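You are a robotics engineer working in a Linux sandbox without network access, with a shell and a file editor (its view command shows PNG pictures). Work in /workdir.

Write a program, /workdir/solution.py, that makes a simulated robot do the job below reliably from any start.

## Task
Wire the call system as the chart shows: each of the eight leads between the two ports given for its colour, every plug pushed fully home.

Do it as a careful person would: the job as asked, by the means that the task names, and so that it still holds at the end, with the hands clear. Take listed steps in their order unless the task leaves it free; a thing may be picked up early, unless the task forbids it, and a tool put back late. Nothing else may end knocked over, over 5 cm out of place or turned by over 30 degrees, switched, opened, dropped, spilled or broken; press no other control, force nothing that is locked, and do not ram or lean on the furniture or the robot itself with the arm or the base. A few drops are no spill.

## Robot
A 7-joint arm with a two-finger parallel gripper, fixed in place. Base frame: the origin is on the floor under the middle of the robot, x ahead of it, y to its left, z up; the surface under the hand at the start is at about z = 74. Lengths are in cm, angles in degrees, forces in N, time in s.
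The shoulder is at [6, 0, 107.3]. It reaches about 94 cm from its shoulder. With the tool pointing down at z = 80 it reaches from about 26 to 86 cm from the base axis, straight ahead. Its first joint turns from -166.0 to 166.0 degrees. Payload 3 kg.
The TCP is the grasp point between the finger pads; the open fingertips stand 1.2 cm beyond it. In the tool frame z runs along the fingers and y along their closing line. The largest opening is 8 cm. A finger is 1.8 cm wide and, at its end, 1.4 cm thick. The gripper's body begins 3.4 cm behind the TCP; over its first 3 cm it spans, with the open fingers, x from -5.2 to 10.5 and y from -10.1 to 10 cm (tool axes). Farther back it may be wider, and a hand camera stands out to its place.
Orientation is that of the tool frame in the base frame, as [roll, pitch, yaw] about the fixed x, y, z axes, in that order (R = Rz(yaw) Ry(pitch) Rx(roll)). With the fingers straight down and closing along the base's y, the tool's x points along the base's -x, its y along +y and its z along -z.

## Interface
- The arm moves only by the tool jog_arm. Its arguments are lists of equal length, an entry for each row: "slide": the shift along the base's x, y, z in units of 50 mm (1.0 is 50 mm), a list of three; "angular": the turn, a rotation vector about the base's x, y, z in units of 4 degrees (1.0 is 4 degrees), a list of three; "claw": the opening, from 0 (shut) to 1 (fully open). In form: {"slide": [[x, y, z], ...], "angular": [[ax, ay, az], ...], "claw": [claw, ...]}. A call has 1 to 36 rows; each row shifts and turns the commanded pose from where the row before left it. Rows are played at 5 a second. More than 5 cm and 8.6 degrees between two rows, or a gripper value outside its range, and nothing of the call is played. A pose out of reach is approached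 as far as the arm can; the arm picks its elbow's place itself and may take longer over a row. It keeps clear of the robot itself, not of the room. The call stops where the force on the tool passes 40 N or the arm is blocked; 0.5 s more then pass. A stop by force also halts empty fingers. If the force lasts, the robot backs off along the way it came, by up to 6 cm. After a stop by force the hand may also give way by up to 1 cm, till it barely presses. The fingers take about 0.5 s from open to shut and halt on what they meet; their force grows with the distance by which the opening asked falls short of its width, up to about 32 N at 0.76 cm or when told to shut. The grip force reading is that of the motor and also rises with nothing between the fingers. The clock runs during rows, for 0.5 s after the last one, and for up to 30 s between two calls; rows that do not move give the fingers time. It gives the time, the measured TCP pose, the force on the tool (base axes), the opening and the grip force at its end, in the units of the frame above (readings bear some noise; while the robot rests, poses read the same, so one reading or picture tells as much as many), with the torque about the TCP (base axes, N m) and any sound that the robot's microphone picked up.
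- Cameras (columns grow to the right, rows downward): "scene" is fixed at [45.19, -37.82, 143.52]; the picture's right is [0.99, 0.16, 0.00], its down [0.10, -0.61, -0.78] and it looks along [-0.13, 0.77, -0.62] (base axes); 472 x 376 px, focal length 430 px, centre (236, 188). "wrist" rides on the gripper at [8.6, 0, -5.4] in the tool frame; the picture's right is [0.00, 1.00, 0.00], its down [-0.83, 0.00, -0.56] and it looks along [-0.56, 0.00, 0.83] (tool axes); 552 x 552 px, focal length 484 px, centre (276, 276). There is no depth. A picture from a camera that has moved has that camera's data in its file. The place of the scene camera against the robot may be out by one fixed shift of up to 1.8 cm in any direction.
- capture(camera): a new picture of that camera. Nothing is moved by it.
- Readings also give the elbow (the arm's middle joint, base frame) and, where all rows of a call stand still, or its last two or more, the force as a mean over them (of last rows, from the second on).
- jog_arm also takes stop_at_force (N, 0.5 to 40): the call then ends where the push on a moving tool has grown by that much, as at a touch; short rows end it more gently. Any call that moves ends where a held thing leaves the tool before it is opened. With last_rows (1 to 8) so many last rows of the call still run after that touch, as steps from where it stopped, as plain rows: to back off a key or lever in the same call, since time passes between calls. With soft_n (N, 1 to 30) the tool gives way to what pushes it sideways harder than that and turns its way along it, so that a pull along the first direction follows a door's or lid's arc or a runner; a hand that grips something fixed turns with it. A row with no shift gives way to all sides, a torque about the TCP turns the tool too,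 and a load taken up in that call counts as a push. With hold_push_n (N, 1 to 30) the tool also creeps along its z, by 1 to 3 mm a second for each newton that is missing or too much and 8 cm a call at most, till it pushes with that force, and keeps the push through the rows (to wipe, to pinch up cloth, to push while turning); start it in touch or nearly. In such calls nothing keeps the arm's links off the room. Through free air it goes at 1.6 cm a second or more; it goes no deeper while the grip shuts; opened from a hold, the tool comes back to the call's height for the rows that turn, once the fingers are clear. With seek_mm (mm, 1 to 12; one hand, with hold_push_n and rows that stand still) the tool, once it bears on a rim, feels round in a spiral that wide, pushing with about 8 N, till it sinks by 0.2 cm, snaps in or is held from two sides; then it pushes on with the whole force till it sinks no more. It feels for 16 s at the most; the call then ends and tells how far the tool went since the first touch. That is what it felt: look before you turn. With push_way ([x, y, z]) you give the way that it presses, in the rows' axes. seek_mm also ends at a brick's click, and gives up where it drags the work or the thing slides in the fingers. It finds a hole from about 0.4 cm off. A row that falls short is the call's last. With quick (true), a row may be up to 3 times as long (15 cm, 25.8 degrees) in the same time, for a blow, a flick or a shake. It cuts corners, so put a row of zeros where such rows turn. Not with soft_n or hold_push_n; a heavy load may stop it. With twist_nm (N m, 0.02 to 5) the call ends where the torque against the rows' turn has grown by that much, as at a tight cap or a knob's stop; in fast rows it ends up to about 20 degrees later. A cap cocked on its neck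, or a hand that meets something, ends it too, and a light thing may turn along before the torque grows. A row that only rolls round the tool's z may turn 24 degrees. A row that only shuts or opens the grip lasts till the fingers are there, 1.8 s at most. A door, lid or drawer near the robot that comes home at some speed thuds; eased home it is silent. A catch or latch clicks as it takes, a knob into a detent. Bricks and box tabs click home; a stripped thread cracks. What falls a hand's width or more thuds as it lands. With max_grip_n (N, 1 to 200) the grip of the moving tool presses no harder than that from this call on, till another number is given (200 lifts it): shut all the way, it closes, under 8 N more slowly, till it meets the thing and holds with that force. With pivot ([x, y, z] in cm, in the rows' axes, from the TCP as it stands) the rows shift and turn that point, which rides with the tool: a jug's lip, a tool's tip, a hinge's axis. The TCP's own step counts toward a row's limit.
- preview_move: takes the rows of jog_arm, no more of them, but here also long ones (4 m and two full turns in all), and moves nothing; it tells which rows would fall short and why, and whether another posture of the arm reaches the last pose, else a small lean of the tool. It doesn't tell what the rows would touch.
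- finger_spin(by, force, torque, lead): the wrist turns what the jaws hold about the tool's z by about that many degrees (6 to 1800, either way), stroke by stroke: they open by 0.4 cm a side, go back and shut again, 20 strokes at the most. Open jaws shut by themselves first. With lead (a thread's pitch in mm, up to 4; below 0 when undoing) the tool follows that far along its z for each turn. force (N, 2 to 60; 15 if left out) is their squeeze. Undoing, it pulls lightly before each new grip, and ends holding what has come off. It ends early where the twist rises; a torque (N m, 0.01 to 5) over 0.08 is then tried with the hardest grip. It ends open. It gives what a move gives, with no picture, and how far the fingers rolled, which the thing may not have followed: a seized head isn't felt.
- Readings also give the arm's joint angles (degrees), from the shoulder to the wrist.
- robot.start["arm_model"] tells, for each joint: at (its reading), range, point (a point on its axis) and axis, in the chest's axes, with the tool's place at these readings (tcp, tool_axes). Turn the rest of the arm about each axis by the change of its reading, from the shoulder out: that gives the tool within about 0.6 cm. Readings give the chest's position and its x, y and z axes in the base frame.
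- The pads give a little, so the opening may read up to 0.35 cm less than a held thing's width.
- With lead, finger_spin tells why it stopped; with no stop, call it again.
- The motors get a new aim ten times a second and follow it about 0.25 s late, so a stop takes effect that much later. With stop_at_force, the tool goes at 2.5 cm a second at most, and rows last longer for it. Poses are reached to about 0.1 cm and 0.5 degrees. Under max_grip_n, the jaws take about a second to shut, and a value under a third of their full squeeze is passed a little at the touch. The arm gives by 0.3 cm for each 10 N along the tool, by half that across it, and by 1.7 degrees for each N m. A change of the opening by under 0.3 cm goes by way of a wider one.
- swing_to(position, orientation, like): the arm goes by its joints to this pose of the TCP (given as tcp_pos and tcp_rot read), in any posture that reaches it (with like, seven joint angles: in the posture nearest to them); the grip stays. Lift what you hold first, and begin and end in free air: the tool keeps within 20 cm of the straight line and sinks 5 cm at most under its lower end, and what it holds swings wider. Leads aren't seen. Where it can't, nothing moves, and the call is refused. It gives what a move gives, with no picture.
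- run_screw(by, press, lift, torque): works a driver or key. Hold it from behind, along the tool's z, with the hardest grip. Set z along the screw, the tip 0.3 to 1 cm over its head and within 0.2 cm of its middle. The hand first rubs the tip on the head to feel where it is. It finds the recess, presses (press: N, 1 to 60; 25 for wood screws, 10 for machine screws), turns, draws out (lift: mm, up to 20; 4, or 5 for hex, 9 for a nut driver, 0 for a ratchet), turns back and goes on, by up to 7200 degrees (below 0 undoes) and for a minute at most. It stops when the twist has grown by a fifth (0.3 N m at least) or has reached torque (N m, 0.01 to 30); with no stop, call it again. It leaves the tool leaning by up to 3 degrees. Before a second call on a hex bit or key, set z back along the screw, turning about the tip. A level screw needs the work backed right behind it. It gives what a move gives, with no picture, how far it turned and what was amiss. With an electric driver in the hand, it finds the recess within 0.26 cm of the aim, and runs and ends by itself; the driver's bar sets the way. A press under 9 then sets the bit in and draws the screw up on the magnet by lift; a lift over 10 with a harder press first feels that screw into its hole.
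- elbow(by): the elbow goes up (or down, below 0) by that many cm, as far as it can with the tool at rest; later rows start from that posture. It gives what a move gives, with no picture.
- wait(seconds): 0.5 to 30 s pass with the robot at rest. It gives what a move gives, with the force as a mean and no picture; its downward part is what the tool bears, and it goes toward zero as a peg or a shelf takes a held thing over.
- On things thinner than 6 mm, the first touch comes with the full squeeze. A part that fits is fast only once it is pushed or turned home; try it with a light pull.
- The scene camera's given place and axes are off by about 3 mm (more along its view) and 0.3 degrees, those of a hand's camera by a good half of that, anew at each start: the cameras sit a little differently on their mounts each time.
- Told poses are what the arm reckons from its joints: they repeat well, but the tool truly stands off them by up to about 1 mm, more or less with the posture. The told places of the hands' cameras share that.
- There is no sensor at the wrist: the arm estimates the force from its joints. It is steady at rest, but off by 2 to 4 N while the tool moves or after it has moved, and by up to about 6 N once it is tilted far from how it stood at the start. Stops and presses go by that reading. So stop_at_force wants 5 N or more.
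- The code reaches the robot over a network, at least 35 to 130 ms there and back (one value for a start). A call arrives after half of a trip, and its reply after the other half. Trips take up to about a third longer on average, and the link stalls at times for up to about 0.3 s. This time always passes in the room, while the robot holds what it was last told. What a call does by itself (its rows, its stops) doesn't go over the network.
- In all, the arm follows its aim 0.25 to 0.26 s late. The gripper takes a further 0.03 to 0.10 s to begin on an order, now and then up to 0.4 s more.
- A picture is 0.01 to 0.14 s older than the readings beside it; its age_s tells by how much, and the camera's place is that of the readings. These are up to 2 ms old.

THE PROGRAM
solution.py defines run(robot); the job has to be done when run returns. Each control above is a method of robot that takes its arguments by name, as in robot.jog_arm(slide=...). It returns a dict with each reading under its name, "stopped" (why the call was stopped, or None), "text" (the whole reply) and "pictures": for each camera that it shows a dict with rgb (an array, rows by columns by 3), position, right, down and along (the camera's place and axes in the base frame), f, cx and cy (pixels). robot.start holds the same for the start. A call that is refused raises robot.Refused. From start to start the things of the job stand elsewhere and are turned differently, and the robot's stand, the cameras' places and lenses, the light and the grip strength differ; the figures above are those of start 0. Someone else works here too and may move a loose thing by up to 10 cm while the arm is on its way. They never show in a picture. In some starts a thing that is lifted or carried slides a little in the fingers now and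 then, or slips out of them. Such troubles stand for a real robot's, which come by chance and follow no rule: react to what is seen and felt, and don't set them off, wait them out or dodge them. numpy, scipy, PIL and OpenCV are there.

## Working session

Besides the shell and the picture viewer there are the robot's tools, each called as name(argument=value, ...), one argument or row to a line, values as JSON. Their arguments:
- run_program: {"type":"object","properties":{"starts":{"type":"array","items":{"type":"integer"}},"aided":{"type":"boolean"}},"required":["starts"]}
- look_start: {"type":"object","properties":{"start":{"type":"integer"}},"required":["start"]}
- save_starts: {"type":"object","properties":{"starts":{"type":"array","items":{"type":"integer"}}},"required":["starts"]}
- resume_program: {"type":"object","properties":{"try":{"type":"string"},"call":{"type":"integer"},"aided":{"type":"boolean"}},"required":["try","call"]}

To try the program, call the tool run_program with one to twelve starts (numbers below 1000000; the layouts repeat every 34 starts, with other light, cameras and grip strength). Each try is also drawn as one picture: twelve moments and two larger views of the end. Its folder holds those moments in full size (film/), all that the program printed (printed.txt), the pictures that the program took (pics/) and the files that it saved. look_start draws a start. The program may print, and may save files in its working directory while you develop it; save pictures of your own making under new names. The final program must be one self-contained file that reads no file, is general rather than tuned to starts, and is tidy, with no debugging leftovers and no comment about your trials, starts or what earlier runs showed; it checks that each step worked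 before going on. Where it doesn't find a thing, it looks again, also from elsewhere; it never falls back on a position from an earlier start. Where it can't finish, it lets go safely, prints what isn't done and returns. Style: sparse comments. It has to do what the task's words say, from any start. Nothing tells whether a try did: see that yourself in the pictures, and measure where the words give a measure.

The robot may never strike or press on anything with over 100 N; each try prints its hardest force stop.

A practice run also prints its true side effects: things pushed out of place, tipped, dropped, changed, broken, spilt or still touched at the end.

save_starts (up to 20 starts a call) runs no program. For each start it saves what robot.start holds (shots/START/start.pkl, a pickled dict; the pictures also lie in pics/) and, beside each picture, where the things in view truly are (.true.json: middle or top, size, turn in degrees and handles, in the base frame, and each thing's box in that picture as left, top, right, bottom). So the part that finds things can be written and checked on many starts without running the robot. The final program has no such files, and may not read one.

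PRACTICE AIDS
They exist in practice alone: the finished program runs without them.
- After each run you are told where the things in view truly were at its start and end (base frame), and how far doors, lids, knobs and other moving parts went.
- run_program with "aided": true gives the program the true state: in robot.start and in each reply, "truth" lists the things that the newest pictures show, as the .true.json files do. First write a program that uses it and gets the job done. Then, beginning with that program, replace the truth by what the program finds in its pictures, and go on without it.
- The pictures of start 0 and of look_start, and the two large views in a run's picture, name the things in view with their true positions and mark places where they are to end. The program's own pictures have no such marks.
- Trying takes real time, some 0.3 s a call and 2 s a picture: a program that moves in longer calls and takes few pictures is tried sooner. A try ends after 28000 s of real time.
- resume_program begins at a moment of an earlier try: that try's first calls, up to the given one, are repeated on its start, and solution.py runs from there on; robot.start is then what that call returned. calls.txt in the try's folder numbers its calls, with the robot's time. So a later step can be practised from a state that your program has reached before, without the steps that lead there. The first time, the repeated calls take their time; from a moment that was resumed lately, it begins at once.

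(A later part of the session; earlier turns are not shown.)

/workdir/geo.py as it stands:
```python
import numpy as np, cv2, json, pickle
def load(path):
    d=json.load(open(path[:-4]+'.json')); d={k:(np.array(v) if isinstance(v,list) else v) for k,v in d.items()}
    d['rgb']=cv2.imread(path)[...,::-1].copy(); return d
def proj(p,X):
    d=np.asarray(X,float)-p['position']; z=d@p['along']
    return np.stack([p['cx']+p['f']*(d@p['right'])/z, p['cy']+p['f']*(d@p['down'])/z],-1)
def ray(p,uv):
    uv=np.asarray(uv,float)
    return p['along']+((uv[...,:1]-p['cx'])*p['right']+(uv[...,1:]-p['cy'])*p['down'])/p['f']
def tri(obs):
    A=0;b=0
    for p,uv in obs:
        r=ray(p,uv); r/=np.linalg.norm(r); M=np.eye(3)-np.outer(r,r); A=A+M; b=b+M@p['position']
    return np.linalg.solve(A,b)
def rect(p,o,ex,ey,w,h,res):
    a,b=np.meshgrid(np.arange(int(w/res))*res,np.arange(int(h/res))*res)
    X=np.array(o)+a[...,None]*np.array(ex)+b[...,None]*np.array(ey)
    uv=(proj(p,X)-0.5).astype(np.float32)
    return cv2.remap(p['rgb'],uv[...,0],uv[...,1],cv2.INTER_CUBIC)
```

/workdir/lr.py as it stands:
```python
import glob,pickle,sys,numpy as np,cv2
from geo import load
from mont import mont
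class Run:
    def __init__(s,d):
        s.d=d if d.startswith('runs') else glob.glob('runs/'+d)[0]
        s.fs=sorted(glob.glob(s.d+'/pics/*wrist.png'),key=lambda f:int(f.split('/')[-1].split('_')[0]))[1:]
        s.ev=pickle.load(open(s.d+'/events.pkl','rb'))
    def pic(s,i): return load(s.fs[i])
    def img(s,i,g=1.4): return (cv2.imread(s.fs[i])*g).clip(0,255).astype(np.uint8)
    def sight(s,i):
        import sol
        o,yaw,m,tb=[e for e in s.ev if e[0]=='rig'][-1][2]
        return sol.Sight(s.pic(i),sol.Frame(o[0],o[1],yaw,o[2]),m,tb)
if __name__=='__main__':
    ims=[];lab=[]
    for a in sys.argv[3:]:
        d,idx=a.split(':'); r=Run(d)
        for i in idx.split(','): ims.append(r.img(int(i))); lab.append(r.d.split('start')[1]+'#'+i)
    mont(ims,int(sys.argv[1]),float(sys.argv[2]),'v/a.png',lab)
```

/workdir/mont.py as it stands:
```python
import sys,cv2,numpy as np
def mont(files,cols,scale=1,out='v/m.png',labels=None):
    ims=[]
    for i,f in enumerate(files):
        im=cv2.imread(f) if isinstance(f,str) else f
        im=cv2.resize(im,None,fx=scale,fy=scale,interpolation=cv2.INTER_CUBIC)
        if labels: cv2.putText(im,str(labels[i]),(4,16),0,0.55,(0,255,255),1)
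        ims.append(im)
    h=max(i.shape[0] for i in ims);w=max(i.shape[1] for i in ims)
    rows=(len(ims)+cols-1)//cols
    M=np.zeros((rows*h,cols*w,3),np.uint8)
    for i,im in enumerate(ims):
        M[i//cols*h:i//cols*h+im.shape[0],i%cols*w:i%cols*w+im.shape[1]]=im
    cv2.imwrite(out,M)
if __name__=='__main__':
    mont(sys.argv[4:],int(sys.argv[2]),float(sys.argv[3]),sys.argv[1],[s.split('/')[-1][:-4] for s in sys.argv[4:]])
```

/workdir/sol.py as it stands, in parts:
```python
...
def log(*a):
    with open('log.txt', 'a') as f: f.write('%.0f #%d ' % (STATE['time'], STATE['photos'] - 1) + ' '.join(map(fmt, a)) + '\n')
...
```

run_program(
  starts=[1,8,11,2,7,23],
  aided=true,
)

```text
start 1: the program ran to its end; ended at 1246 s after 654 calls; force stops 0; side effects: none; picture: runs/016_start1/film.png
truly, at the start (base frame, cm): white lead middle [42.4, 50.7, 74.3]; white plug middle [54.0, 47.4, 74.6], turned -116.0 degrees; white plug middle [52.0, 43.5, 74.6], turned -116.0 degrees; pink lead middle [37.5, 28.3, 74.5]; pink plug middle [46.1, 36.8, 74.6], turned -48.0 degrees; pink plug middle [48.4, 33.9, 74.6], turned -56.0 degrees; purple lead middle [34.7, 31.8, 74.4]; purple plug middle [46.1, 27.8, 74.6], turned -116.0 degrees; purple plug middle [44.1, 24.8, 74.7], turned -117.0 degrees; green lead middle [42.1, 20.6, 74.4]; green plug middle [54.1, 18.3, 74.6], turned -107.0 degrees; green plug middle [52.6, 14.3, 74.6], turned -112.0 degrees; red lead middle [37.2, 8.4, 74.3]; red plug middle [49.1, 10.0, 74.6], turned -93.0 degrees; red plug middle [48.8, 5.6, 74.6], turned -93.0 degrees; blue lead middle [35.8, 0.4, 74.3]
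truly, at the end (base frame, cm): white lead middle [48.6, 26.7, 75.6]; white plug middle [57.6, 29.1, 77.5], turned -90.0 degrees; pink lead middle [47.5, 40.1, 76.2]; pink plug middle [57.7, 50.5, 77.5], turned -90.0 degrees; pink plug middle [57.9, 37.5, 77.5], turned -90.0 degrees; purple lead middle [47.8, 32.4, 76.0]; purple plug middle [57.5, 45.8, 77.5], turned -84.0 degrees; purple plug middle [57.6, 20.6, 77.5], turned -90.0 degrees; green lead middle [48.1, 25.1, 75.8]; green plug middle [57.9, 33.3, 77.5], turned -90.0 degrees; green plug middle [57.9, 12.0, 77.5], turned -91.0 degrees; red lead middle [47.8, -8.0, 76.0]; red plug middle [57.7, 3.4, 77.6], turned -90.0 degrees; blue lead middle [47.2, -1.0, 75.8]; blue plug middle [57.8, 7.7, 77.5], turned -90.0 degrees; blue plug middle [57.8, -5.1, 77.5], turned -90.0 degrees
All eight leads are plugged in.

start 8: the program ran to its end; ended at 905 s after 419 calls; force stops 0; side effects: none; picture: runs/016_start8/film.png
truly, at the start (base frame, cm): white lead middle [1.3, 54.1, 74.2]; white plug middle [7.4, 64.4, 74.6], turned -41.0 degrees; white plug middle [10.7, 61.6, 74.6], turned -41.0 degrees; pink lead middle [14.3, 60.2, 74.3]; pink plug middle [21.4, 70.3, 74.6], turned -49.0 degrees; pink plug middle [24.3, 67.0, 74.6], turned -49.0 degrees; purple lead middle [17.9, 47.4, 74.3]; purple plug middle [25.0, 57.0, 74.6], turned -47.0 degrees; purple plug middle [28.0, 53.8, 74.6], turned -47.0 degrees; green lead middle [29.3, 35.9, 74.4]; green plug middle [31.7, 47.8, 74.6], turned -20.0 degrees; green plug middle [35.8, 46.4, 74.6], turned -20.0 degrees; red lead middle [39.6, 34.7, 74.5]; red plug middle [47.6, 43.7, 74.6], turned -58.0 degrees; red plug middle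 [49.9, 39.9, 74.6], turned -58.0 degrees; blue lead middle [32.3, 28.6, 74.3]
truly, at the end (base frame, cm): white lead middle [29.9, 53.2, 76.2]; white plug middle [30.8, 64.9, 77.5], turned -45.0 degrees; white plug middle [39.8, 55.8, 77.5], turned -45.0 degrees; pink lead middle [14.4, 66.2, 75.8]; pink plug middle [15.9, 80.2, 77.5], turned -44.0 degrees; pink plug middle [25.0, 71.0, 77.5], turned -46.0 degrees; purple lead middle [20.2, 62.0, 76.0]; purple plug middle [18.8, 76.8, 77.5], turned -45.0 degrees; purple plug middle [36.8, 58.9, 77.5], turned -46.0 degrees; green lead middle [31.1, 51.7, 76.3]; green plug middle [28.0, 68.0, 77.5], turned -45.0 degrees; green plug middle [43.1, 53.0, 77.5], turned -45.0 degrees; red lead middle [49.7, 32.5, 76.5]; red plug middle [49.0, 46.7, 77.5], turned -45.0 degrees; red plug middle [66.2, 29.5, 77.5], turned -45.0 degrees; blue lead middle [42.3, 40.5, 76.2]
All eight leads are plugged in.

start 11: the program ran to its end; ended at 1189 s after 558 calls; force stops 1, the hardest at 40 N; side effects: none; picture: runs/016_start11/film.png
truly, at the start (base frame, cm): white lead middle [60.5, -1.0, 74.3]; white plug middle [71.6, -5.6, 74.6], turned -123.0 degrees; white plug middle [69.2, -9.3, 74.6], turned -123.0 degrees; pink lead middle [47.9, 0.0, 74.2]; pink plug middle [58.5, -6.3, 74.6], turned -131.0 degrees; pink plug middle [55.6, -9.6, 74.6], turned -131.0 degrees; purple lead middle [49.8, -13.5, 74.3]; purple plug middle [60.2, -19.5, 74.6], turned -130.0 degrees; purple plug middle [57.4, -22.8, 74.6], turned -130.0 degrees; green lead middle [40.9, -22.8, 74.3]; green plug middle [52.0, -27.5, 74.6], turned -119.0 degrees; green plug middle [49.9, -31.3, 74.6], turned -119.0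 degrees; red lead middle [31.1, -26.9, 74.3]; red plug middle [43.1, -28.3, 74.6], turned -107.0 degrees; red plug middle [41.7, -32.5, 74.6], turned -107.0 degrees; blue lead middle [22.4, -30.8, 74.3]
truly, at the end (base frame, cm): white lead middle [54.1, -19.4, 75.6]; white plug middle [64.9, -23.7, 77.4], turned 45.0 degrees; pink lead middle [67.0, -5.5, 75.7]; pink plug middle [80.2, -8.8, 77.5], turned -134.0 degrees; pink plug middle [71.0, -18.0, 77.5], turned -135.0 degrees; purple lead middle [60.9, -14.0, 75.9]; purple plug middle [76.8, -11.8, 77.5], turned -135.0 degrees; purple plug middle [58.9, -29.7, 77.5], turned -136.0 degrees; green lead middle [53.3, -20.5, 75.7]; green plug middle [68.0, -21.0, 77.5], turned -135.0 degrees; red plug middle [29.5, -59.2, 77.5], turned -135.0 degrees; orange lead middle [22.7, -49.8, 75.5]; orange plug middle [26.5, -62.1, 77.4], turned -136.0 degrees; yellow lead middle [23.2, -50.2, 76.0]; yellow plug middle [23.7, -65.1, 77.6], turned -138.0 degrees
All eight leads are plugged in.

start 2: the program ran to its end; ended at 918 s after 431 calls; force stops 0; side effects: none; picture: runs/016_start2/film.png
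truly, at the start (base frame, cm): white lead middle [35.0, 40.2, 74.2]; white plug middle [44.5, 47.5, 74.6], turned -63.0 degrees; white plug middle [46.5, 43.6, 74.6], turned -63.0 degrees; pink lead middle [44.8, 44.2, 74.7]; pink plug middle [57.0, 44.1, 74.6], turned -102.0 degrees; pink plug middle [56.1, 39.8, 74.6], turned -102.0 degrees; purple lead middle [47.2, 19.3, 74.4]; purple plug middle [57.9, 24.4, 74.6], turned -74.0 degrees; purple plug middle [59.2, 20.2, 74.6], turned -73.0 degrees; green lead middle [36.6, 17.8, 74.5]; green plug middle [48.6, 18.3, 74.6], turned -97.0 degrees; green plug middle [48.6, 15.0, 74.6], turned -93.0 degrees; red lead middle [39.3, 12.5, 74.3]; red plug middle [51.1, 10.0, 74.6], turned -111.0 degrees; red plug middle [49.5, 6.4, 74.6], turned -107.0 degrees; blue lead middle [40.0, -3.4, 74.3]
truly, at the end (base frame, cm): white lead middle [52.7, 26.7, 76.0]; white plug middle [62.6, 29.1, 77.5], turned -90.0 degrees; pink lead middle [54.3, 40.3, 76.3]; pink plug middle [62.9, 50.5, 77.5], turned 91.0 degrees; pink plug middle [62.9, 37.5, 77.5], turned 90.0 degrees; purple lead middle [52.9, 33.7, 76.1]; purple plug middle [62.6, 46.0, 77.5], turned -90.0 degrees; purple plug middle [62.6, 20.6, 77.6], turned -90.0 degrees; green lead middle [52.1, 22.7, 75.7]; green plug middle [62.9, 33.3, 77.5], turned -90.0 degrees; red lead middle [52.6, -9.0, 76.2]; blue lead middle [51.3, 1.3, 75.7]; orange lead middle [51.2, -18.8, 75.7]; yellow lead middle [52.0, -19.4, 76.0]
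All eight leads are plugged in.

start 7: the program ran to its end; ended at 3080 s after 3086 calls; force stops 0; side effects: none; picture: runs/016_start7/film.png
truly, at the start (base frame, cm): white lead middle [3.5, 46.9, 74.3]; white plug middle [6.7, 58.8, 74.6], turned -24.0 degrees; white plug middle [10.2, 56.4, 74.6], turned -25.0 degrees; pink lead middle [11.0, 52.1, 74.3]; pink plug middle [20.3, 59.8, 74.6], turned -59.0 degrees; pink plug middle [22.7, 56.1, 74.6], turned -59.0 degrees; purple lead middle [19.8, 43.5, 74.3]; purple plug middle [26.6, 53.4, 74.6], turned -45.0 degrees; purple plug middle [29.7, 50.2, 74.6], turned -45.0 degrees; green lead middle [31.0, 31.8, 74.4]; green plug middle [30.9, 43.8, 74.6], turned -13.0 degrees; green plug middle [34.2, 43.6, 74.6], turned -3.0 degrees; red lead middle [32.6, 30.1, 74.4]; red plug middle [40.2, 39.9, 74.6], turned -52.0 degrees; red plug middle [42.6, 36.0, 74.6], turned -42.0 degrees; blue lead middle [36.4, 21.5, 74.3]
truly, at the end (base frame, cm): white lead middle [3.5, 46.9, 74.3]; white plug middle [6.7, 58.8, 74.6], turned -24.0 degrees; white plug middle [10.2, 56.4, 74.6], turned -25.0 degrees; pink lead middle [11.0, 52.1, 74.3]; pink plug middle [20.4, 59.8, 74.6], turned -59.0 degrees; pink plug middle [22.7, 56.1, 74.6], turned -59.0 degrees; purple lead middle [21.0, 53.9, 75.8]; purple plug middle [18.8, 69.8, 77.5], turned -45.0 degrees; purple plug middle [36.8, 51.8, 77.4], turned -45.0 degrees; green lead middle [33.1, 28.8, 74.7]; green plug middle [22.9, 34.1, 74.7], turned -9.0 degrees; green plug middle [31.7, 33.9, 74.6], turned 67.0 degrees; red lead middle [49.3, 26.6, 76.4]; red plug middle [49.0, 39.6, 77.5], turned -45.0 degrees; red plug middle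 [66.1, 22.4, 77.5], turned -49.0 degrees; blue lead middle [50.6, 32.5, 76.0]
Not done: white plug in sound USB, white plug in computer USB, pink plug in sender SOUND, pink plug in sound SCREEN, purple plug in sender VIDEO, purple plug in computer VIDEO, green plug in sound LINE, green plug in computer SOUND, red plug in computer POWER, red plug in power OUT 1, blue plug in computer NET, blue plug in hub NET 1, orange plug in hub POWER, orange plug in power OUT 2, yellow plug in hub NET 2, yellow plug in power NET

start 23: the program ran to its end; ended at 981 s after 458 calls; force stops 0; side effects: none; picture: runs/016_start23/film.png
truly, at the start (base frame, cm): white lead middle [37.4, 54.5, 74.3]; white plug middle [49.3, 55.8, 74.6], turned -94.0 degrees; white plug middle [49.0, 51.4, 74.6], turned -94.0 degrees; pink lead middle [47.0, 48.3, 74.3]; pink plug middle [59.4, 48.4, 74.6], turned -105.0 degrees; pink plug middle [58.3, 44.2, 74.6], turned -105.0 degrees; purple lead middle [41.7, 30.7, 74.3]; purple plug middle [53.5, 33.0, 74.6], turned -89.0 degrees; purple plug middle [53.5, 28.6, 74.6], turned -89.0 degrees; green lead middle [44.9, 18.0, 74.3]; green plug middle [54.8, 24.0, 74.6], turned -58.0 degrees; green plug middle [57.2, 20.3, 74.6], turned -58.0 degrees; red lead middle [38.6, 11.3, 74.3]; red plug middle [49.6, 16.1, 74.6], turned -77.0 degrees; red plug middle [50.6, 11.8, 74.6], turned -77.0 degrees; blue lead middle [47.1, 4.3, 74.3]
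truly, at the end (base frame, cm): white lead middle [52.8, 26.3, 75.9]; white plug middle [62.6, 34.1, 77.5], turned -90.0 degrees; pink lead middle [51.3, 48.2, 75.7]; pink plug middle [62.9, 55.5, 77.5], turned -90.0 degrees; pink plug middle [62.9, 42.5, 77.5], turned -90.0 degrees; purple lead middle [53.0, 37.7, 76.0]; purple plug middle [62.6, 51.0, 77.5], turned -89.0 degrees; purple plug middle [62.6, 25.7, 77.5], turned -91.0 degrees; green lead middle [52.5, 29.1, 75.5]; green plug middle [62.9, 38.3, 77.5], turned -90.0 degrees; blue lead middle [51.2, 6.2, 75.8]; orange lead middle [51.2, -14.7, 75.8]; yellow lead middle [52.0, -14.4, 75.7]
All eight leads are plugged in.
```

```bash
cd /workdir && head -c 9000 runs/016_start7/log.txt | cut -c1-200 | head -90
```

```text
14 #3 rack 3.21
40 #13 calibrated [44.96 45.53 73.90] 45.02 [0.17 -0.09 0.25 0.12 0.22 0.01] 0.61 True [0.15 -0.01 -0.02]
40 #13 order (yellow orange red blue purple green white pink)
58 #14 find yellow 1 (([-15.96 -29.58 0.59 -10.61] 0.90) ([-17.49 -33.57 0.60 -10.33] 0.91))
64 #17 inspect yellow [-17.50 -33.59 0.53 -10.44 0.70 2.41] 0.89 
64 #17 grip 0.00 rel [-0.45 0.04 0.97] skew 0.00 gap 2.58 lean 6 entry [0.00 0.00]
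76 #17 take 1.54 [-0.02 0.05 -0.05] (0.40 -0.40 -1.00)
91 #18 held [0.39 -0.00 -0.96] 1.54
96 #18 insert True [-0.01 -0.02 -0.04] it sank and bears again, or is h
96 #18 SEATED power NET 1
108 #19 find yellow 1 (([-14.42 -28.59 0.55 56.93] 0.91))
114 #22 inspect yellow [-14.42 -28.61 0.56 55.95 -1.10 -0.79] 0.92 
114 #22 grip 0.00 rel [-0.45 -0.01 0.97] skew 0.00 gap 2.58 lean 6 entry [0.00 0.00]
126 #22 take 1.54 [0.04 -0.04 0.02] (0.30 0.20 -0.10)
140 #23 held [0.36 0.00 -1.03] 1.54
147 #23 insert True [-0.09 0.03 -0.07] it sank and bears again, or is h
147 #23 SEATED hub NET 2 2
158 #24 find orange 1 (([-18.93 -20.04 0.65 20.59] 0.86) ([-15.52 -23.61 0.64 20.29] 0.86))
164 #27 inspect orange [-15.47 -23.61 0.58 20.70 1.65 -0.75] 0.84 
164 #27 grip 0.87 rel [-1.22 0.17 1.40] skew -22.00 gap 2.92 lean 20 entry [0.00 0.00]
172 #30 inspect orange [-18.91 -20.03 0.60 20.73 1.55 -0.50] 0.84 
172 #30 grip 0.00 rel [-0.46 -0.01 1.01] skew 0.00 gap 2.11 lean 6 entry [0.00 0.00]
184 #30 take 1.08 [0.08 0.04 -0.02] (0.60 -0.30 -0.40)
197 #31 held [0.26 -0.00 -1.02] 1.08
203 #31 insert True [0.00 -0.00 0.09] it sank and bears again, or is h
203 #31 SEATED hub POWER 3
217 #33 find orange 2 (([-4.78 -24.99 0.64 20.66] 0.68))
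224 #36 inspect orange [-4.70 -25.05 0.59 19.61 1.32 0.87] 0.59 
224 #36 grip 0.65 rel [-1.57 0.02 1.16] skew 0.00 gap 2.11 lean 20 entry [0.00 -0.70]
235 #36 take 0.28 [-0.02 -0.07 0.10] (-0.20 -0.30 1.20)
252 #39 find orange 2 (([-3.26 -24.86 0.80 5.43] 0.73))
260 #42 inspect orange [-2.92 -24.85 0.56 6.55 -0.82 2.92] 0.73 
260 #42 grip none
266 #45 pinch 0.24 [-7.98 -25.36 1.26] [4.55 0.00] gap 1.57 head/behind (4.55 5.10) entry [0.00 -0.70]
276 #45 take 0.32 [-0.03 -0.07 0.02] (-0.60 -0.60 -0.10)
277 #45 spot [-9.00 -30.00 1.50] 0.36
296 #47 find orange 1 (([-8.73 -30.48 0.60 -3.70] 0.81))
302 #50 inspect orange [-8.64 -30.52 0.56 -3.81 0.04 6.32] 0.83 
302 #50 grip 0.00 rel [-0.46 0.11 1.01] skew 0.00 gap 2.11 lean 6 entry [0.00 0.00]
312 #50 take 1.08 [-0.01 0.01 0.02] (0.60 -0.30 -0.60)
322 #51 held [0.36 -0.00 -1.07] 1.08
328 #51 insert True [-0.11 -0.02 0.07] it sank and bears again, or is h
328 #51 SEATED power OUT 2 4
341 #52 find red 1 (([-7.47 -0.71 0.58 -7.83] 0.87) ([-8.48 -5.19 0.58 3.01] 0.87))
347 #55 inspect red [-8.47 -5.20 0.58 2.94 0.56 -4.14] 0.85 (truth ([-8.41 -5.07 0.70] 2.98 90))
347 #55 grip 0.00 rel [-0.46 -0.07 1.01] skew 0.00 gap 2.11 lean 6 entry [0.00 0.00]
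360 #55 take 1.08 [0.04 0.13 -0.01] (0.00 -0.50 -1.80)
382 #56 held [0.30 -0.00 -1.04] 1.08 true in hand [0.34 0.11 -0.77] (-0.02 91)
388 #56 insert True [-0.05 -0.06 0.02] it sank and bears again, or is h
388 #56 SEATED power OUT 1 5
401 #57 find red 1 (([-5.70 -1.54 0.55 40.22] 0.83))
407 #60 inspect red [-5.79 -1.49 0.67 41.30 -2.76 -5.15] 0.82 (truth ([-5.72 -1.39 0.80] 40.98 87))
407 #60 grip 0.24 rel [-0.45 -0.05 1.01] skew -22.00 gap 2.92 lean 6 entry [0.00 0.00]
418 #60 take 1.12 [0.07 0.02 0.04] (-0.80 -0.80 -0.10)
427 #61 held [0.26 0.00 -1.08] 1.08 true in hand [0.52 0.08 -0.98] (0.98 89)
433 #61 insert True [0.13 0.02 -0.05] it sank and bears again, or is h
433 #61 SEATED computer POWER 6
444 #62 find blue 1 (([-11.16 -10.53 0.60 -7.39] 0.78) ([-11.67 -14.89 0.51 -8.02] 0.82))
450 #65 inspect blue [-11.67 -14.89 0.58 -8.50 -0.45 -3.12] 0.78 
450 #65 grip 1.57 rel [-1.24 -0.01 0.97] skew -22.00 gap 3.43 lean 6 entry [2.42 1.40]
459 #68 inspect blue [-11.11 -10.58 0.65 -8.05 2.41 -3.02] 0.77 
459 #68 grip 1.54 rel [-0.07 -0.09 1.20] skew 12.00 gap 2.56 lean 6 entry [1.40 -2.42]
466 #71 pinch 0.26 [-17.69 -14.07 1.26] [-8.50 -0.00] gap 1.50 head/behind (-8.50 6.10) entry [0.00 0.00]
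476 #71 take 0.32 [0.04 -0.02 0.03] (-0.60 -1.60 -0.20)
477 #71 spot [-19.00 -4.00 1.50] 0.78
498 #73 find blue 1 (([-19.25 -6.02 0.59 -13.81] 0.90) ([-12.01 -8.89 0.58 -33.11] 0.86))
504 #76 inspect blue [-19.29 -6.03 0.60 -13.82 0.48 -2.65] 0.70 
504 #76 grip 0.19 rel [-0.59 -0.05 1.05] skew 0.00 gap 2.58 lean 13 entry [-0.70 0.00]
517 #76 take 1.54 [0.04 0.03 -0.04] (0.20 0.00 -1.30)
532 #77 held [0.32 -0.00 -1.11] 1.54
538 #77 insert True [0.67 -0.05 -0.08] it sank and bears again, or is h
538 #77 SEATED computer NET 7
550 #78 find blue 1 (([-10.77 -10.87 0.55 -46.45] 0.81))
556 #81 inspect blue [-10.70 -10.91 0.50 -45.66 -1.95 6.50] 0.78 
556 #81 grip 1.34 rel [-0.07 0.09 1.21] skew 22.00 gap 3.46 lean 6 entry [1.05 -1.82]
563 #84 pinch 0.75 [-13.39 -7.85 1.26] [-15.68 -0.00] gap 2.83 head/behind (-55.68 4.10) entry [-0.61 -0.35]
575 #84 take 0.32 [0.09 0.09 0.31] (-2.90 0.90 6.70)
577 #84 spot [-20.00 -7.00 1.50] 0.68
597 #86 find blue 1 (([-20.35 -5.55 0.60 17.81] 0.84))
603 #89 inspect blue [-20.36 -5.57 0.58 17.83 -0.10 0.86] 0.79 
603 #89 grip 2.18 rel [-0.04 0.07 0.97] skew -32.00 gap 3.55 lean 6 entry [1.21 0.70]
610 #92 pinch 0.78 [-24.66 -3.63 2.12] [35.80 0.00] gap 1.71 head/behind (-144.20 9.10) entry [-0.35 -0.61]
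623 #92 take 0.32 [0.03 -0.06 -0.00] (0.00 -1.90 -1.10)
624 #92 spot [-15.00 5.00 1.50] 2.40
645 #94 find blue 1 (([-24.93 2.63 0.63 69.13] 0.89))
651 #97 inspect blue [-24.90 2.66 0.98 68.03 3.69 -26.50] 0.86 
651 #97 grip 0.44 rel [-0.08 -0.56 1.13] skew 0.00 gap 2.85 lean 6 entry [0.00 0.00]
664 #97 take 1.50 [0.00 -0.02 0.04] (-0.20 0.40 0.40)
689 #98 held [-0.04 0.00 -1.31] 1.50
695 #98 insert True [-0.18 -0.01 -0.24] it sank and bears again, or is h
```

```bash
cd /workdir && sed -n 91,150p runs/016_start7/log.txt | cut -c1-190; echo ...; grep -c . runs/016_start7/log.txt; grep -n -E "reach|!move|SNAG|LOST" runs/016_start7/log.txt | cut -c1-200 | head -8
```

```text
695 #98 SEATED hub NET 1 8
707 #99 find purple 1 (([-7.41 18.41 0.51 -0.07] 0.90) ([-7.42 14.00 0.49 -0.01] 0.90))
714 #102 inspect purple [-7.49 13.98 0.54 0.09 -1.06 -0.81] 0.89 (truth ([-7.48 14.10 0.70] -0.02 90))
714 #102 grip 0.00 rel [-0.45 -0.01 0.97] skew 0.00 gap 2.96 lean 6 entry [0.00 0.00]
724 #102 take 1.93 [0.09 0.09 0.08] (0.50 0.30 -1.20)
733 #103 held [0.25 -0.00 -1.08] 1.89 true in hand [0.28 0.11 -1.49] (-0.02 93)
741 #103 insert True [-0.01 0.05 -0.47] it sank and bears again, or is h
741 #103 SEATED computer VIDEO 9
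752 #104 find purple 1 (([-7.17 18.51 0.52 7.86] 0.89))
758 #107 inspect purple [-7.22 18.49 0.54 8.15 -3.13 -1.98] 0.87 (truth ([-7.19 18.62 0.70] 7.98 90))
758 #107 grip 0.00 rel [-0.45 -0.03 0.97] skew 0.00 gap 2.96 lean 6 entry [0.00 0.00]
769 #107 take 1.93 [0.04 -0.01 0.02] (0.30 -0.10 -1.90)
786 #108 held [0.30 0.00 -1.02] 1.93 true in hand [0.31 0.15 -0.93] (-0.02 90)
791 #108 insert True [-0.10 0.02 -0.09] it sank and bears again, or is h
791 #108 SEATED sender VIDEO 10
804 #109 find green 1 (([-23.14 -0.72 0.61 108.09] 0.84) ([-21.33 -2.17 0.63 108.98] 0.85))
810 #112 inspect green [-23.18 -0.68 0.55 107.29 -2.58 -2.73] 0.84 (truth ([-23.18 -0.32 0.70] 107.98 90))
810 #112 grip 9.26 rel [-0.45 0.04 1.40] skew -12.00 gap 2.52 lean 20 entry [0.00 0.00]
818 #115 inspect green [-21.40 -2.13 0.59 109.29 -0.01 7.71] 0.79 (truth ([-21.42 -1.81 0.70] 108.98 90))
818 #115 grip 0.86 rel [-1.25 0.08 1.40] skew 12.00 gap 2.08 lean 20 entry [0.00 0.00]
833 #115 take 0.00 [0.20 -0.09 0.48] (1.40 -0.70 11.40)
849 #117 find green 1 (([-23.76 -0.94 0.62 111.20] 0.85) ([-21.66 -2.23 0.62 115.79] 0.86))
856 #120 inspect green [-23.81 -0.97 0.66 111.02 -1.08 -1.51] 0.79 (truth ([-23.82 -0.68 0.70] 110.98 90))
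856 #120 grip 12.73 rel [-1.26 -0.04 1.40] skew 0.00 gap 2.11 lean 20 entry [-0.35 -0.61]
864 #123 inspect green [-21.68 -2.24 0.60 115.86 2.13 1.80] 0.86 (truth ([-21.70 -1.95 0.80] 115.98 93))
864 #123 grip 1.19 rel [-1.26 0.04 1.40] skew 0.00 gap 2.11 lean 20 entry [0.00 0.00]
872 #126 pinch 0.61 [-20.68 -7.20 1.60] [121.02 18.00] gap 1.57 head/behind (121.02 7.10) entry [0.00 0.00]
887 #126 take 0.28 [0.16 -0.06 0.20] (-0.20 0.10 6.60)
888 #126 spot [-19.00 7.00 1.72] 1.26
910 #127   !reach [-26.08 6.15 21.46]
910 #128 find green 1 (([-23.92 7.25 0.55 36.85] 0.84) ([-17.57 0.76 0.57 111.77] 0.85))
912 #128   !reach [-25.79 6.10 20.95]
913 #129   !reach [-24.85 4.44 19.07]
914 #130   !reach [-24.79 4.37 19.07]
914 #131 inspect green [-17.87 0.82 0.98 112.24 1.37 10.16] 0.83 (truth ([-17.60 1.16 0.70] 111.98 90))
914 #131 grip 0.06 rel [-0.46 0.18 1.02] skew 0.00 gap 2.11 lean 6 entry [0.61 0.35]
917 #131   !reach [-24.01 3.71 18.03]
918 #131   !reach [-23.69 3.39 17.21]
918 #131 take -1 [-6.00 3.02 15.21] (-0.40 0.80 -1.20)
926 #132   !reach [-23.75 3.38 20.88]
926 #133 find green 1 (([-23.99 7.28 0.60 35.37] 0.79) ([-17.60 0.77 0.58 111.23] 0.86))
928 #133   !reach [-23.34 3.43 19.58]
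929 #134   !reach [-23.35 3.18 19.23]
930 #135   !reach [-23.31 3.09 19.16]
930 #136 inspect green [-18.32 0.73 1.70 111.31 0.26 11.33] 0.79 (truth ([-17.60 1.16 0.70] 111.98 90))
930 #136 grip 0.34 rel [-0.06 0.20 1.00] skew 0.00 gap 2.11 lean 6 entry [0.00 0.00]
933 #136   !reach [-22.90 2.66 18.19]
934 #136   !reach [-22.81 2.45 17.29]
934 #136 take -1 [-4.51 1.78 14.57] (0.60 0.40 -1.60)
940 #137   !reach [-22.72 2.35 21.05]
941 #138   !reach [-22.79 3.38 21.27]
943 #139   !reach [-22.74 4.44 21.28]
945 #140   !reach [-22.74 5.57 21.14]
946 #141   !reach [-22.89 5.69 21.13]
948 #142   !reach [-22.95 5.52 21.14]
950 #143   !reach [-22.90 5.44 21.15]
952 #144   !reach [-22.86 2.02 21.15]
952 #145 find white 8 ()
954 #145   !reach [-22.02 2.60 20.57]
955 #146   !reach [-21.91 2.85 20.40]
...
1760
120:910 #127   !reach [-26.08 6.15 21.46]
122:912 #128   !reach [-25.79 6.10 20.95]
123:913 #129   !reach [-24.85 4.44 19.07]
124:914 #130   !reach [-24.79 4.37 19.07]
127:917 #131   !reach [-24.01 3.71 18.03]
128:918 #131   !reach [-23.69 3.39 17.21]
130:926 #132   !reach [-23.75 3.38 20.88]
132:928 #133   !reach [-23.34 3.43 19.58]
```

```bash
cd /workdir && cat > sl.py <<'EOF'
# short log: hides the smooth plugs
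import sys,re,glob
def short(l):
    l=re.sub(r'; the commanded pose is now the measured one|stopped in row \d+: |\(truth.*| true in hand.*','',l)
    l=re.sub(r'(\d\.\d)\d',r'\1',l) if not re.search(' held | take |insert| grip | pinch | seat ',l) else l
    l=re.sub(r' grip (\S+) rel \[(\S+) \S+ \S+\] skew (\S+)\.00 gap \S+ lean (\d+) entry',r' grip \1 al \2 sk \3 ln \4',l)
    return l.replace(' [0.00 0.00]','').replace('it sank and bears again, or is h','sank')[:150]
for d in sys.argv[1:]:
  for f in sorted(glob.glob('runs/'+d+'/log.txt')):
    L=open(f).read().splitlines(); print('==',f,L[-1].split()[:2])
    blocks=[];cur=[];ok=[]
    for l in L:
        if (' find ' in l or ' seat ' in l and ' seat ' not in cur[-1]) and cur: blocks.append(cur); cur=[]
        cur.append(l)
    blocks.append(cur)
    for b in blocks[:60]:
        t='\n'.join(b)
        if 'SEATED' in t and not re.search('!|push|SNAG|UNSEATED|pinch',t):
            ok.append(b[0].split()[3]+('*' if t.count('inspect')>1 or re.search(r'entry \[(?!0.00 0.00)',t) else '')); continue
        if ok: print('  ok:',' '.join(ok)); ok=[]
        for l in b[:24]:
            if ' rack ' in l or 'calibrated' in l or ' held ' in l: continue
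            if ' seat ' in l and float(l.split()[-1])>0.55: continue
            if ' find ' in l: l=l.split(' (')[0]
            print('   ',short(l))
    if ok: print('  ok:',' '.join(ok))
EOF
python3 sl.py 016_start1 016_start8 016_start11 016_start2 016_start23; grep -n " 9[01][0-9]\.[0-9] s" runs/016_start7/calls.txt | head -8
```

```text
== runs/016_start1/log.txt ['1238', '#192']
    39 #13 order (blue yellow orange red pink green white purple)
  ok: blue blue yellow yellow orange* orange red* red* pink pink green
    598 #76 find green 3
    606 #79 inspect green [-5.9 5.7 0.6 272.5 2.8 9.0] 0.5 
    606 #79 grip none
    612 #82 pinch 20.98 [-6.60 14.26 1.60] [-24.49 18.00] gap 2.81 head/behind (-79.49 8.60) entry [-0.70 -1.21]
    621 #85 pinch 1.73 [-9.09 19.61 1.26] [-21.51 -0.00] gap 2.38 head/behind (-41.51 14.60) entry [-1.75 -3.03]
  ok: white*
    691 #94 find white 1
    696 #97 inspect white [-6.7 27.1 0.5 43.9 -4.7 5.3] 0.8 
    696 #97 grip 1.66 al -0.59 sk -12 ln 13 [0.00 3.50]
    703 #100 pinch 0.66 [-8.98 25.07 1.26] [38.60 0.00] gap 1.59 head/behind (38.60 3.10) entry [-1.75 3.03]
    717 #100 take 0.29 [0.06 -0.07 0.02] (-0.60 2.30 -0.60)
    718 #100 spot [-19.0 28.0 1.5] 0.9
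    723 #100   !move [-18.2 28.1 2.2] None (3.1 3.1 -1.1) the force on the tool changed by as much as was asked; the commanded pose now lies on the row's 
    734 #101   !move [-18.4 28.0 18.7] thud (0.5 -1.4 -1.7) None
    738 #102 find white 1
    743 #105 inspect white [-16.0 29.3 0.5 62.0 -4.6 7.2] 0.8 
    743 #105 grip 1.22 al -1.21 sk 22 ln 20
    749 #108 pinch 0.31 [-18.92 22.40 1.26] [78.03 0.00] gap 1.50 head/behind (78.03 7.60) entry
    760 #108 take 0.29 [0.06 0.06 0.01] (0.60 -1.30 1.30)
    761 #108 spot [-18.0 16.0 1.5] 1.1
  ok: white
    824 #115 find purple 1
    830 #118 not seen close
    837 #121 inspect purple [-2.5 17.7 0.9 -75.5 -19.2 -5.3] 0.7 
    837 #121 grip none
    844 #124 pinch inf [1.00 1.00 1.00 1.00 0.99 0.99 0.99 1.00 0.97 1.00 1.00 1.00 1.00 1.00 1.00 1.00 0.99 0.95]
    850 #127 pinch 0.65 [-4.99 31.12 4.46] [-65.54 -0.00] gap 2.37 head/behind (-85.54 14.10) entry
    862 #127 take 0.29 [0.05 0.00 -0.04] (-1.20 0.50 0.00)
    863 #127 spot [-11.0 28.0 1.5] 0.6
    870 #127   !move [-18.4 28.8 5.2] None (4.4 3.0 -3.5) the force on the tool changed by as much as was asked; the commanded pose now lies on the row's 
    878 #128   !move [-17.8 29.0 10.4] None (7.1 4.4 -3.2) the force on the tool changed by as much as was asked; the commanded pose now lies on the row's
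    878 #128 SNAG [-17.8 29.0 10.4] [7.1 4.4 -3.2]
    883 #129   !move [-16.4 30.0 13.9] None (5.8 3.2 -4.6) the force on the tool changed by as much as was asked; the commanded pose now lies on the row's
    883 #129 SNAG [-16.4 30.0 13.9] [5.8 3.2 -4.6]
    890 #131 find purple 1
    896 #134 inspect purple [-4.5 24.3 1.4 -20.2 -16.8 4.4] 0.7 
    896 #134 grip 27.60 al -1.54 sk 32 ln 20 [0.35 -0.61]
    902 #137 inspect purple [-4.5 22.3 1.2 -18.3 -7.2 39.5] 0.8 
    902 #137 grip 14.43 al -1.02 sk 0 ln 13 [-0.61 0.35]
    912 #140 pinch 0.17 [-9.03 26.33 3.35] [-32.23 -0.00] gap 1.64 head/behind (-32.23 5.10) entry
    922 #140 take 0.29 [0.03 0.01 0.03] (0.10 -0.30 0.50)
    924 #140 spot [-9.0 31.0 1.5] 0.8
  ok: purple purple
    1036 #154 find green 3
    1043 #157 inspect green [-2.3 19.9 0.5 -28.3 -1.4 2.5] 0.7 
    1043 #157 grip none
    1049 #160 pinch 0.12 [-6.44 21.93 1.26] [-16.29 -0.00] gap 1.64 head/behind (-16.29 4.60) entry
    1058 #160 take 0.29 [0.08 -0.05 0.01] (-2.40 1.50 2.70)
    1059 #160 spot [-24.0 13.0 1.5] 1.7
    1065 #160   !move [-16.4 17.2 2.0] pop (-0.2 -0.3 -1.3) the force on the tool changed by as much as was asked; the commanded pose now lies on the row'
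  ok: green
    1126 #169 seat computer VIDEO [2.04 0.00 0.00] 0.00
    1138 #174 not seen close
    1138 #174 UNSEATED computer VIDEO
    1142 #175 find purple 1
    1147 #178 inspect purple [-10.7 12.4 0.6 -49.7 -7.3 2.1] 0.8 
    1147 #178 grip 1.40 al -1.60 sk 0 ln 20 [0.61 0.35]
    1153 #181 pinch 0.55 [-14.36 17.11 1.92] [-57.73 18.00] gap 1.50 head/behind (-57.73 6.10) entry
    1163 #181 take 0.32 [0.07 -0.05 -0.00] (1.00 1.20 -0.10)
    1165 #181 spot [-10.0 18.0 1.7] 1.8
    1170 #182   !move [-16.0 17.9 1.9] None (0.1 -1.6 -0.3) the force on the tool changed by as much as was asked; the commanded pose now lies on the row'
  ok: purple
== runs/016_start8/log.txt ['896', '#109']
    40 #13 order (blue yellow orange red purple white pink green)
  ok: blue* blue yellow yellow orange orange* red red purple purple white white pink pink green
    792 #92 find green 1
    797 #95 inspect green [-11.7 8.8 0.5 46.0 1.9 -1.7] 0.7 
    797 #95 grip 3.72 al -0.04 sk -32 ln 6 [-1.75 -3.03]
    804 #98 pinch 0.13 [-15.19 5.08 1.26] [52.08 0.00] gap 1.57 head/behind (52.08 5.10) entry
    814 #98 take 0.29 [-0.04 -0.00 0.03] (2.10 0.20 -0.60)
    815 #98 spot [-17.0 15.0 1.5] 0.5
  ok: green
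== runs/016_start11/log.txt ['1180', '#150']
    42 #13 order (orange blue yellow red pink green white purple)
  ok: orange orange blue blue yellow
    311 #39 find yellow 1
    318 #42 inspect yellow [-5.4 -41.2 0.4 -40.3 -0.8 -0.0] 0.9 
    318 #42 grip 0.34 al -0.83 sk 12 ln 20
    328 #42 take 1.52 [0.07 -0.00 -0.03] (-0.60 -1.40 -0.80)
    331 #43 LOST
  ok: yellow red
    440 #54 find red 1
    446 #57 inspect red [-8.3 -3.1 0.5 54.1 1.0 -0.4] 0.8 
    446 #57 grip 0.59 al -0.60 sk -12 ln 13 [0.00 2.80]
    458 #57   !move [-8.4 -3.8 2.2] None (-1.5 0.6 1.8) the force on the tool changed by as much as was asked; the commanded pose now lies on the row's li
    458 #57 take -1 [0.27 -0.25 0.57] (-1.50 0.60 1.80)
    472 #59 find red 1
    478 #62 inspect red [-6.7 -3.3 0.5 48.1 -0.3 0.2] 0.8 
    478 #62 grip 0.81 al -0.85 sk -12 ln 20 [-1.05 1.82]
    491 #62   !move [-7.4 -4.0 2.1] None (0.0 0.7 -0.1) the force on the tool passed its limit at 40 N (the readings are from after the stop)
    491 #62 take 0.00 [-0.12 -0.13 0.18] (0.00 0.70 -0.10)
    505 #64 find red 1
    511 #67 inspect red [-4.6 -3.5 0.5 51.0 0.1 0.4] 0.7 
    511 #67 grip none
    518 #70 pinch 0.34 [-10.37 -10.59 1.26] [49.09 0.00] gap 1.57 head/behind (49.09 9.10) entry
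    528 #70 take 0.27 [0.11 0.02 0.05] (1.00 -1.70 3.80)
    530 #70 spot [-8.0 -12.0 1.5] 1.3
  ok: red pink pink green green white
    854 #102 find white 1
    861 #105 inspect white [-4.8 30.8 0.5 53.5 -6.4 5.9] 0.7 
    861 #105 grip none
    868 #108 pinch 0.40 [-10.54 24.49 1.26] [35.55 0.00] gap 1.57 head/behind (35.55 8.60) entry
    879 #108 take 0.31 [0.02 0.06 0.07] (-0.60 0.20 1.80)
    880 #108 spot [-16.0 22.0 1.5] 1.1
    884 #108   !move [-17.3 22.8 2.2] None (0.5 -2.3 0.4) the force on the tool changed by as much as was asked; the commanded pose now lies on the row's 
    894 #109   !move [-17.3 23.0 19.0] pop (-0.9 -0.4 -1.6) None
    898 #110 find white 1
    905 #113 inspect white [-3.5 17.3 0.9 -19.0 -9.1 87.3] 0.7 
    905 #113 grip none
    916 #116 pinch 0.46 [-11.77 21.86 3.24] [-33.07 -0.00] gap 1.60 head/behind (-33.07 9.60) entry
    930 #116 take 0.27 [0.05 0.00 -0.05] (-0.50 -0.60 0.30)
    931 #116 spot [-16.0 22.0 1.5] 0.8
  ok: white purple purple*
    1100 #134 seat sound USB [2.03 0.00 0.00] 0.00
    1115 #140 not seen close
    1115 #140 UNSEATED sound USB
  ok: white*
== runs/016_start2/log.txt ['909', '#114']
    38 #13 order (blue yellow orange red green white pink purple)
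  ok: blue blue yellow yellow orange orange red* red green green* white* white pink pink purple*
    818 #97 find purple 1
    824 #100 inspect purple [-2.2 9.6 0.5 -43.6 2.1 1.2] 0.8 
    824 #100 grip none
    830 #103 pinch 0.22 [-6.37 13.40 1.26] [-19.62 -0.00] gap 2.18 head/behind (-39.62 5.60) entry
    840 #103 take 0.28 [-0.09 0.07 0.09] (-0.70 -0.10 0.90)
    841 #103 spot [-8.0 16.0 1.5] 1.5
  ok: purple
== runs/016_start23/log.txt ['972', '#119']
    40 #13 order (yellow orange red blue green purple white pink)
  ok: yellow yellow orange orange red red
    366 #44 find blue 1
    372 #47 inspect blue [-5.5 -14.7 0.5 -6.5 0.7 0.2] 0.8 
    372 #47 grip 0.36 al -0.45 sk 0 ln 6
    384 #47 take 1.55 [-0.03 0.09 0.06] (1.10 -1.10 0.70)
    386 #48 LOST
  ok: blue
    439 #54 find blue 1
    445 #57 inspect blue [-4.9 -10.3 0.4 -6.5 -1.8 0.0] 0.7 
    445 #57 grip 1.15 al -0.81 sk 22 ln 20 [1.05 -1.82]
    452 #60 pinch 0.15 [-9.96 -9.87 1.26] [-4.58 -0.00] gap 1.60 head/behind (-4.58 5.10) entry
    461 #60 take 0.30 [-0.04 -0.08 -0.01] (0.40 0.80 0.60)
    462 #60 spot [-12.0 -5.0 1.5] 0.1
  ok: blue green green purple purple white white pink
    876 #102 find pink 1
    883 #105 inspect pink [-4.2 32.9 0.5 -9.2 -0.4 -6.2] 0.8 
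    883 #105 grip 1.90 al -1.51 sk 32 ln 20 [0.70 -1.21]
    890 #108 pinch 0.18 [-10.25 33.39 1.26] [6.78 0.00] gap 1.50 head/behind (6.78 6.10) entry
    899 #108 take 0.30 [-0.07 -0.07 -0.01] (0.80 1.20 -1.60)
    900 #108 spot [-12.0 39.0 1.5] 0.1
  ok: pink
441:441 906.2 s jog_arm
442:442 907.6 s jog_arm
443:443 908.5 s elbow
444:444 909.8 s jog_arm
445:445 909.9 s capture
446:446 911.6 s jog_arm
447:447 911.7 s capture
448:448 913.4 s jog_arm
```

```bash
cd /workdir && python3 lr.py 5 0.66 016_start1:100,101,102,127,128,129,130,131,160,161 016_start11:108,109,110,57,58
```

```text
(no output)
```

View /workdir/v/a.png

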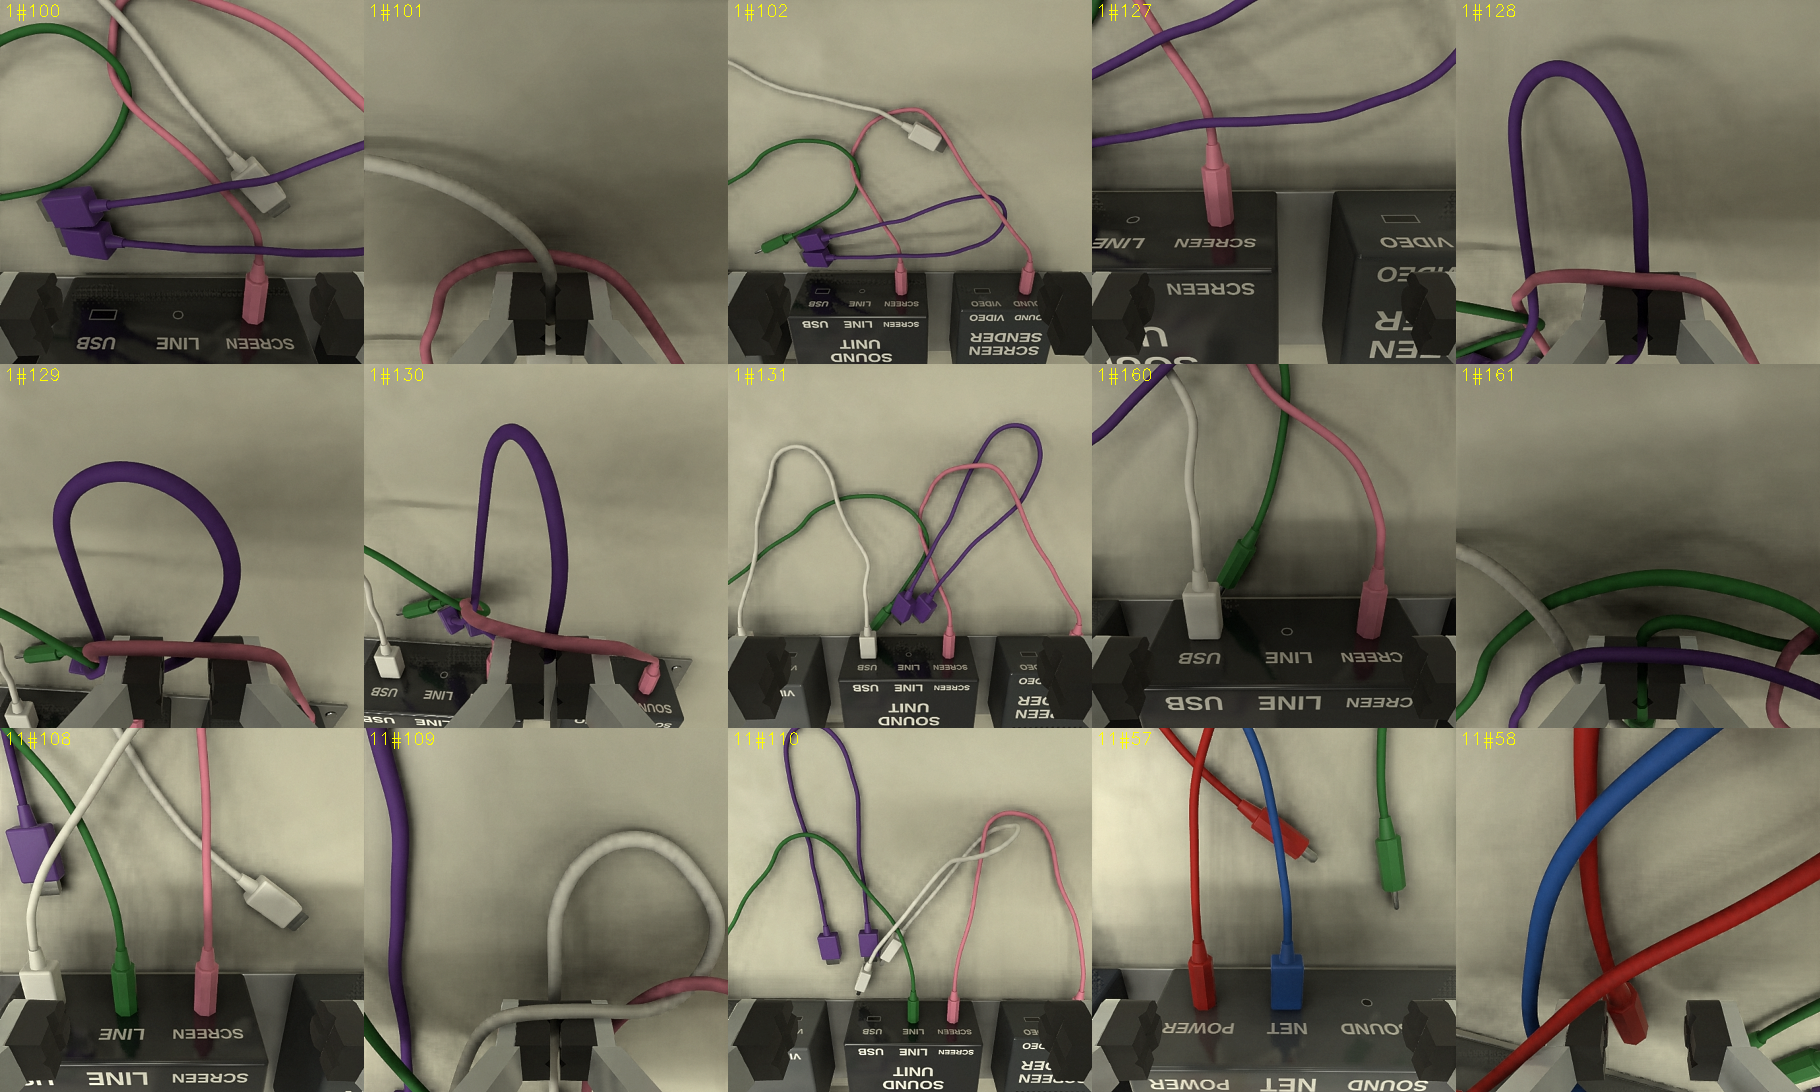

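```bash
cd /workdir && python3 -c "
import pickle,numpy as np
s=pickle.load(open('shots/7/start.pkl','rb'))
print([k for k in s]); m=s['arm_model']
for k,v in m.items(): print(k,np.round(v,2).tolist() if not isinstance(v,str) else v)
print(s['joint angles'],s['tcp_pos'],s['tcp_rot'],s['chest position'])
"; sed -n 420,444p runs/016_start7/calls.txt | tr '\n' ';'
cat > exp.py <<'EOF'

def run(robot):
    r = robot.start
    def show(tag, r): print(tag, np.round(r['joint angles']).astype(int).tolist(), np.round(r['tcp_pos'],1).tolist(), np.round(r['tcp_rot']).tolist(), r['elbow'], r['stopped'])
    show('start', r); print('arm_model' in r)
    r = robot.elbow(by=20); show('elbow', r); print(r['text'][:150])
    p = robot.preview_move(slide=[[1.0, 1.0, 0]], angular=[[0, 0, -10]], claw=[1.0]); print(list(p), p['text'][:500])
    r = robot.jog_arm(slide=[[0.3, 0.3, 0]] * 5, angular=[[0, 0, -1.5]] * 5, claw=[1.0] * 5); show('jog', r); print(r['text'][:300])
    r = robot.swing_to(position=[33, 33, 100], orientation=[180, 0, -135], like=[45, 0, 0, 120, 0, 60, 0]); show('swing', r); print(r['text'][:100])
EOF
cat sol.py exp.py > solution.py
```

```text
['stopped', 'text', 'time', 'tcp_pos', 'tcp_rot', 'contact_force', 'ft_torque', 'finger_gap', 'gripper_force', 'joint angles', 'elbow', 'chest position', 'chest axes', 'pictures', 'arm_model']
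at [26.17, -21.48, 0.28, 137.98, 0.12, 63.59, 26.37]
range [[-164.0, 164.0], [-99.0, 99.0], [-164.0, 164.0], [6.0, 174.0], [-164.0, 164.0], [-33.0, 179.0], [-209.0, 119.0]]
point [[6.0, 0.0, 0.0], [6.0, 0.0, 0.0], [-4.38, -5.1, 29.41], [2.49, -1.68, 32.43], [36.56, 15.24, 22.67], [36.56, 15.24, 22.67], [44.43, 19.15, 11.96]]
axis [[0.0, 0.0, 1.0], [-0.44, 0.9, 0.0], [-0.33, -0.16, 0.93], [-0.45, 0.9, -0.0], [0.8, 0.4, -0.45], [-0.44, 0.9, 0.0], [-0.0, -0.0, -1.0]]
420 860.0 s capture;421 861.8 s jog_arm;422 862.0 s capture;423 863.7 s jog_arm;424 863.8 s capture;425 868.4 s jog_arm;426 868.6 s capture;427 870.4 s jog_arm;428 870.5 s capture;429 872.2 s jog_arm;430 872.3 s capture;431 880.0 s jog_arm;432 883.0 s jog_arm;433 884.1 s jog_arm;434 885.5 s jog_arm;435 886.8 s jog_arm;436 888.0 s jog_arm;437 895.9 s jog_arm;438 896.0 s capture;439 897.1 s jog_arm;440 898.3 s jog_arm;441 906.2 s jog_arm;442 907.6 s jog_arm;443 908.5 s elbow;444 909.8 s jog_arm;Traceback (most recent call last):
  File "<string>", line 5, in <module>
    for k,v in m.items(): print(k,np.round(v,2).tolist() if not isinstance(v,str) else v)
                                  ~~~~~~~~^^^^^
    return _wrapfunc(a, 'round', decimals=decimals, out=out)
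    return _wrapit(obj, method, *args, **kwds)
    result = getattr(arr, method)(*args, **kwds)
numpy._core._exceptions._UFuncOutputCastingError: Cannot cast ufunc 'multiply' output from dtype('float64') to dtype('bool') with casting rule 'same_kind'
```

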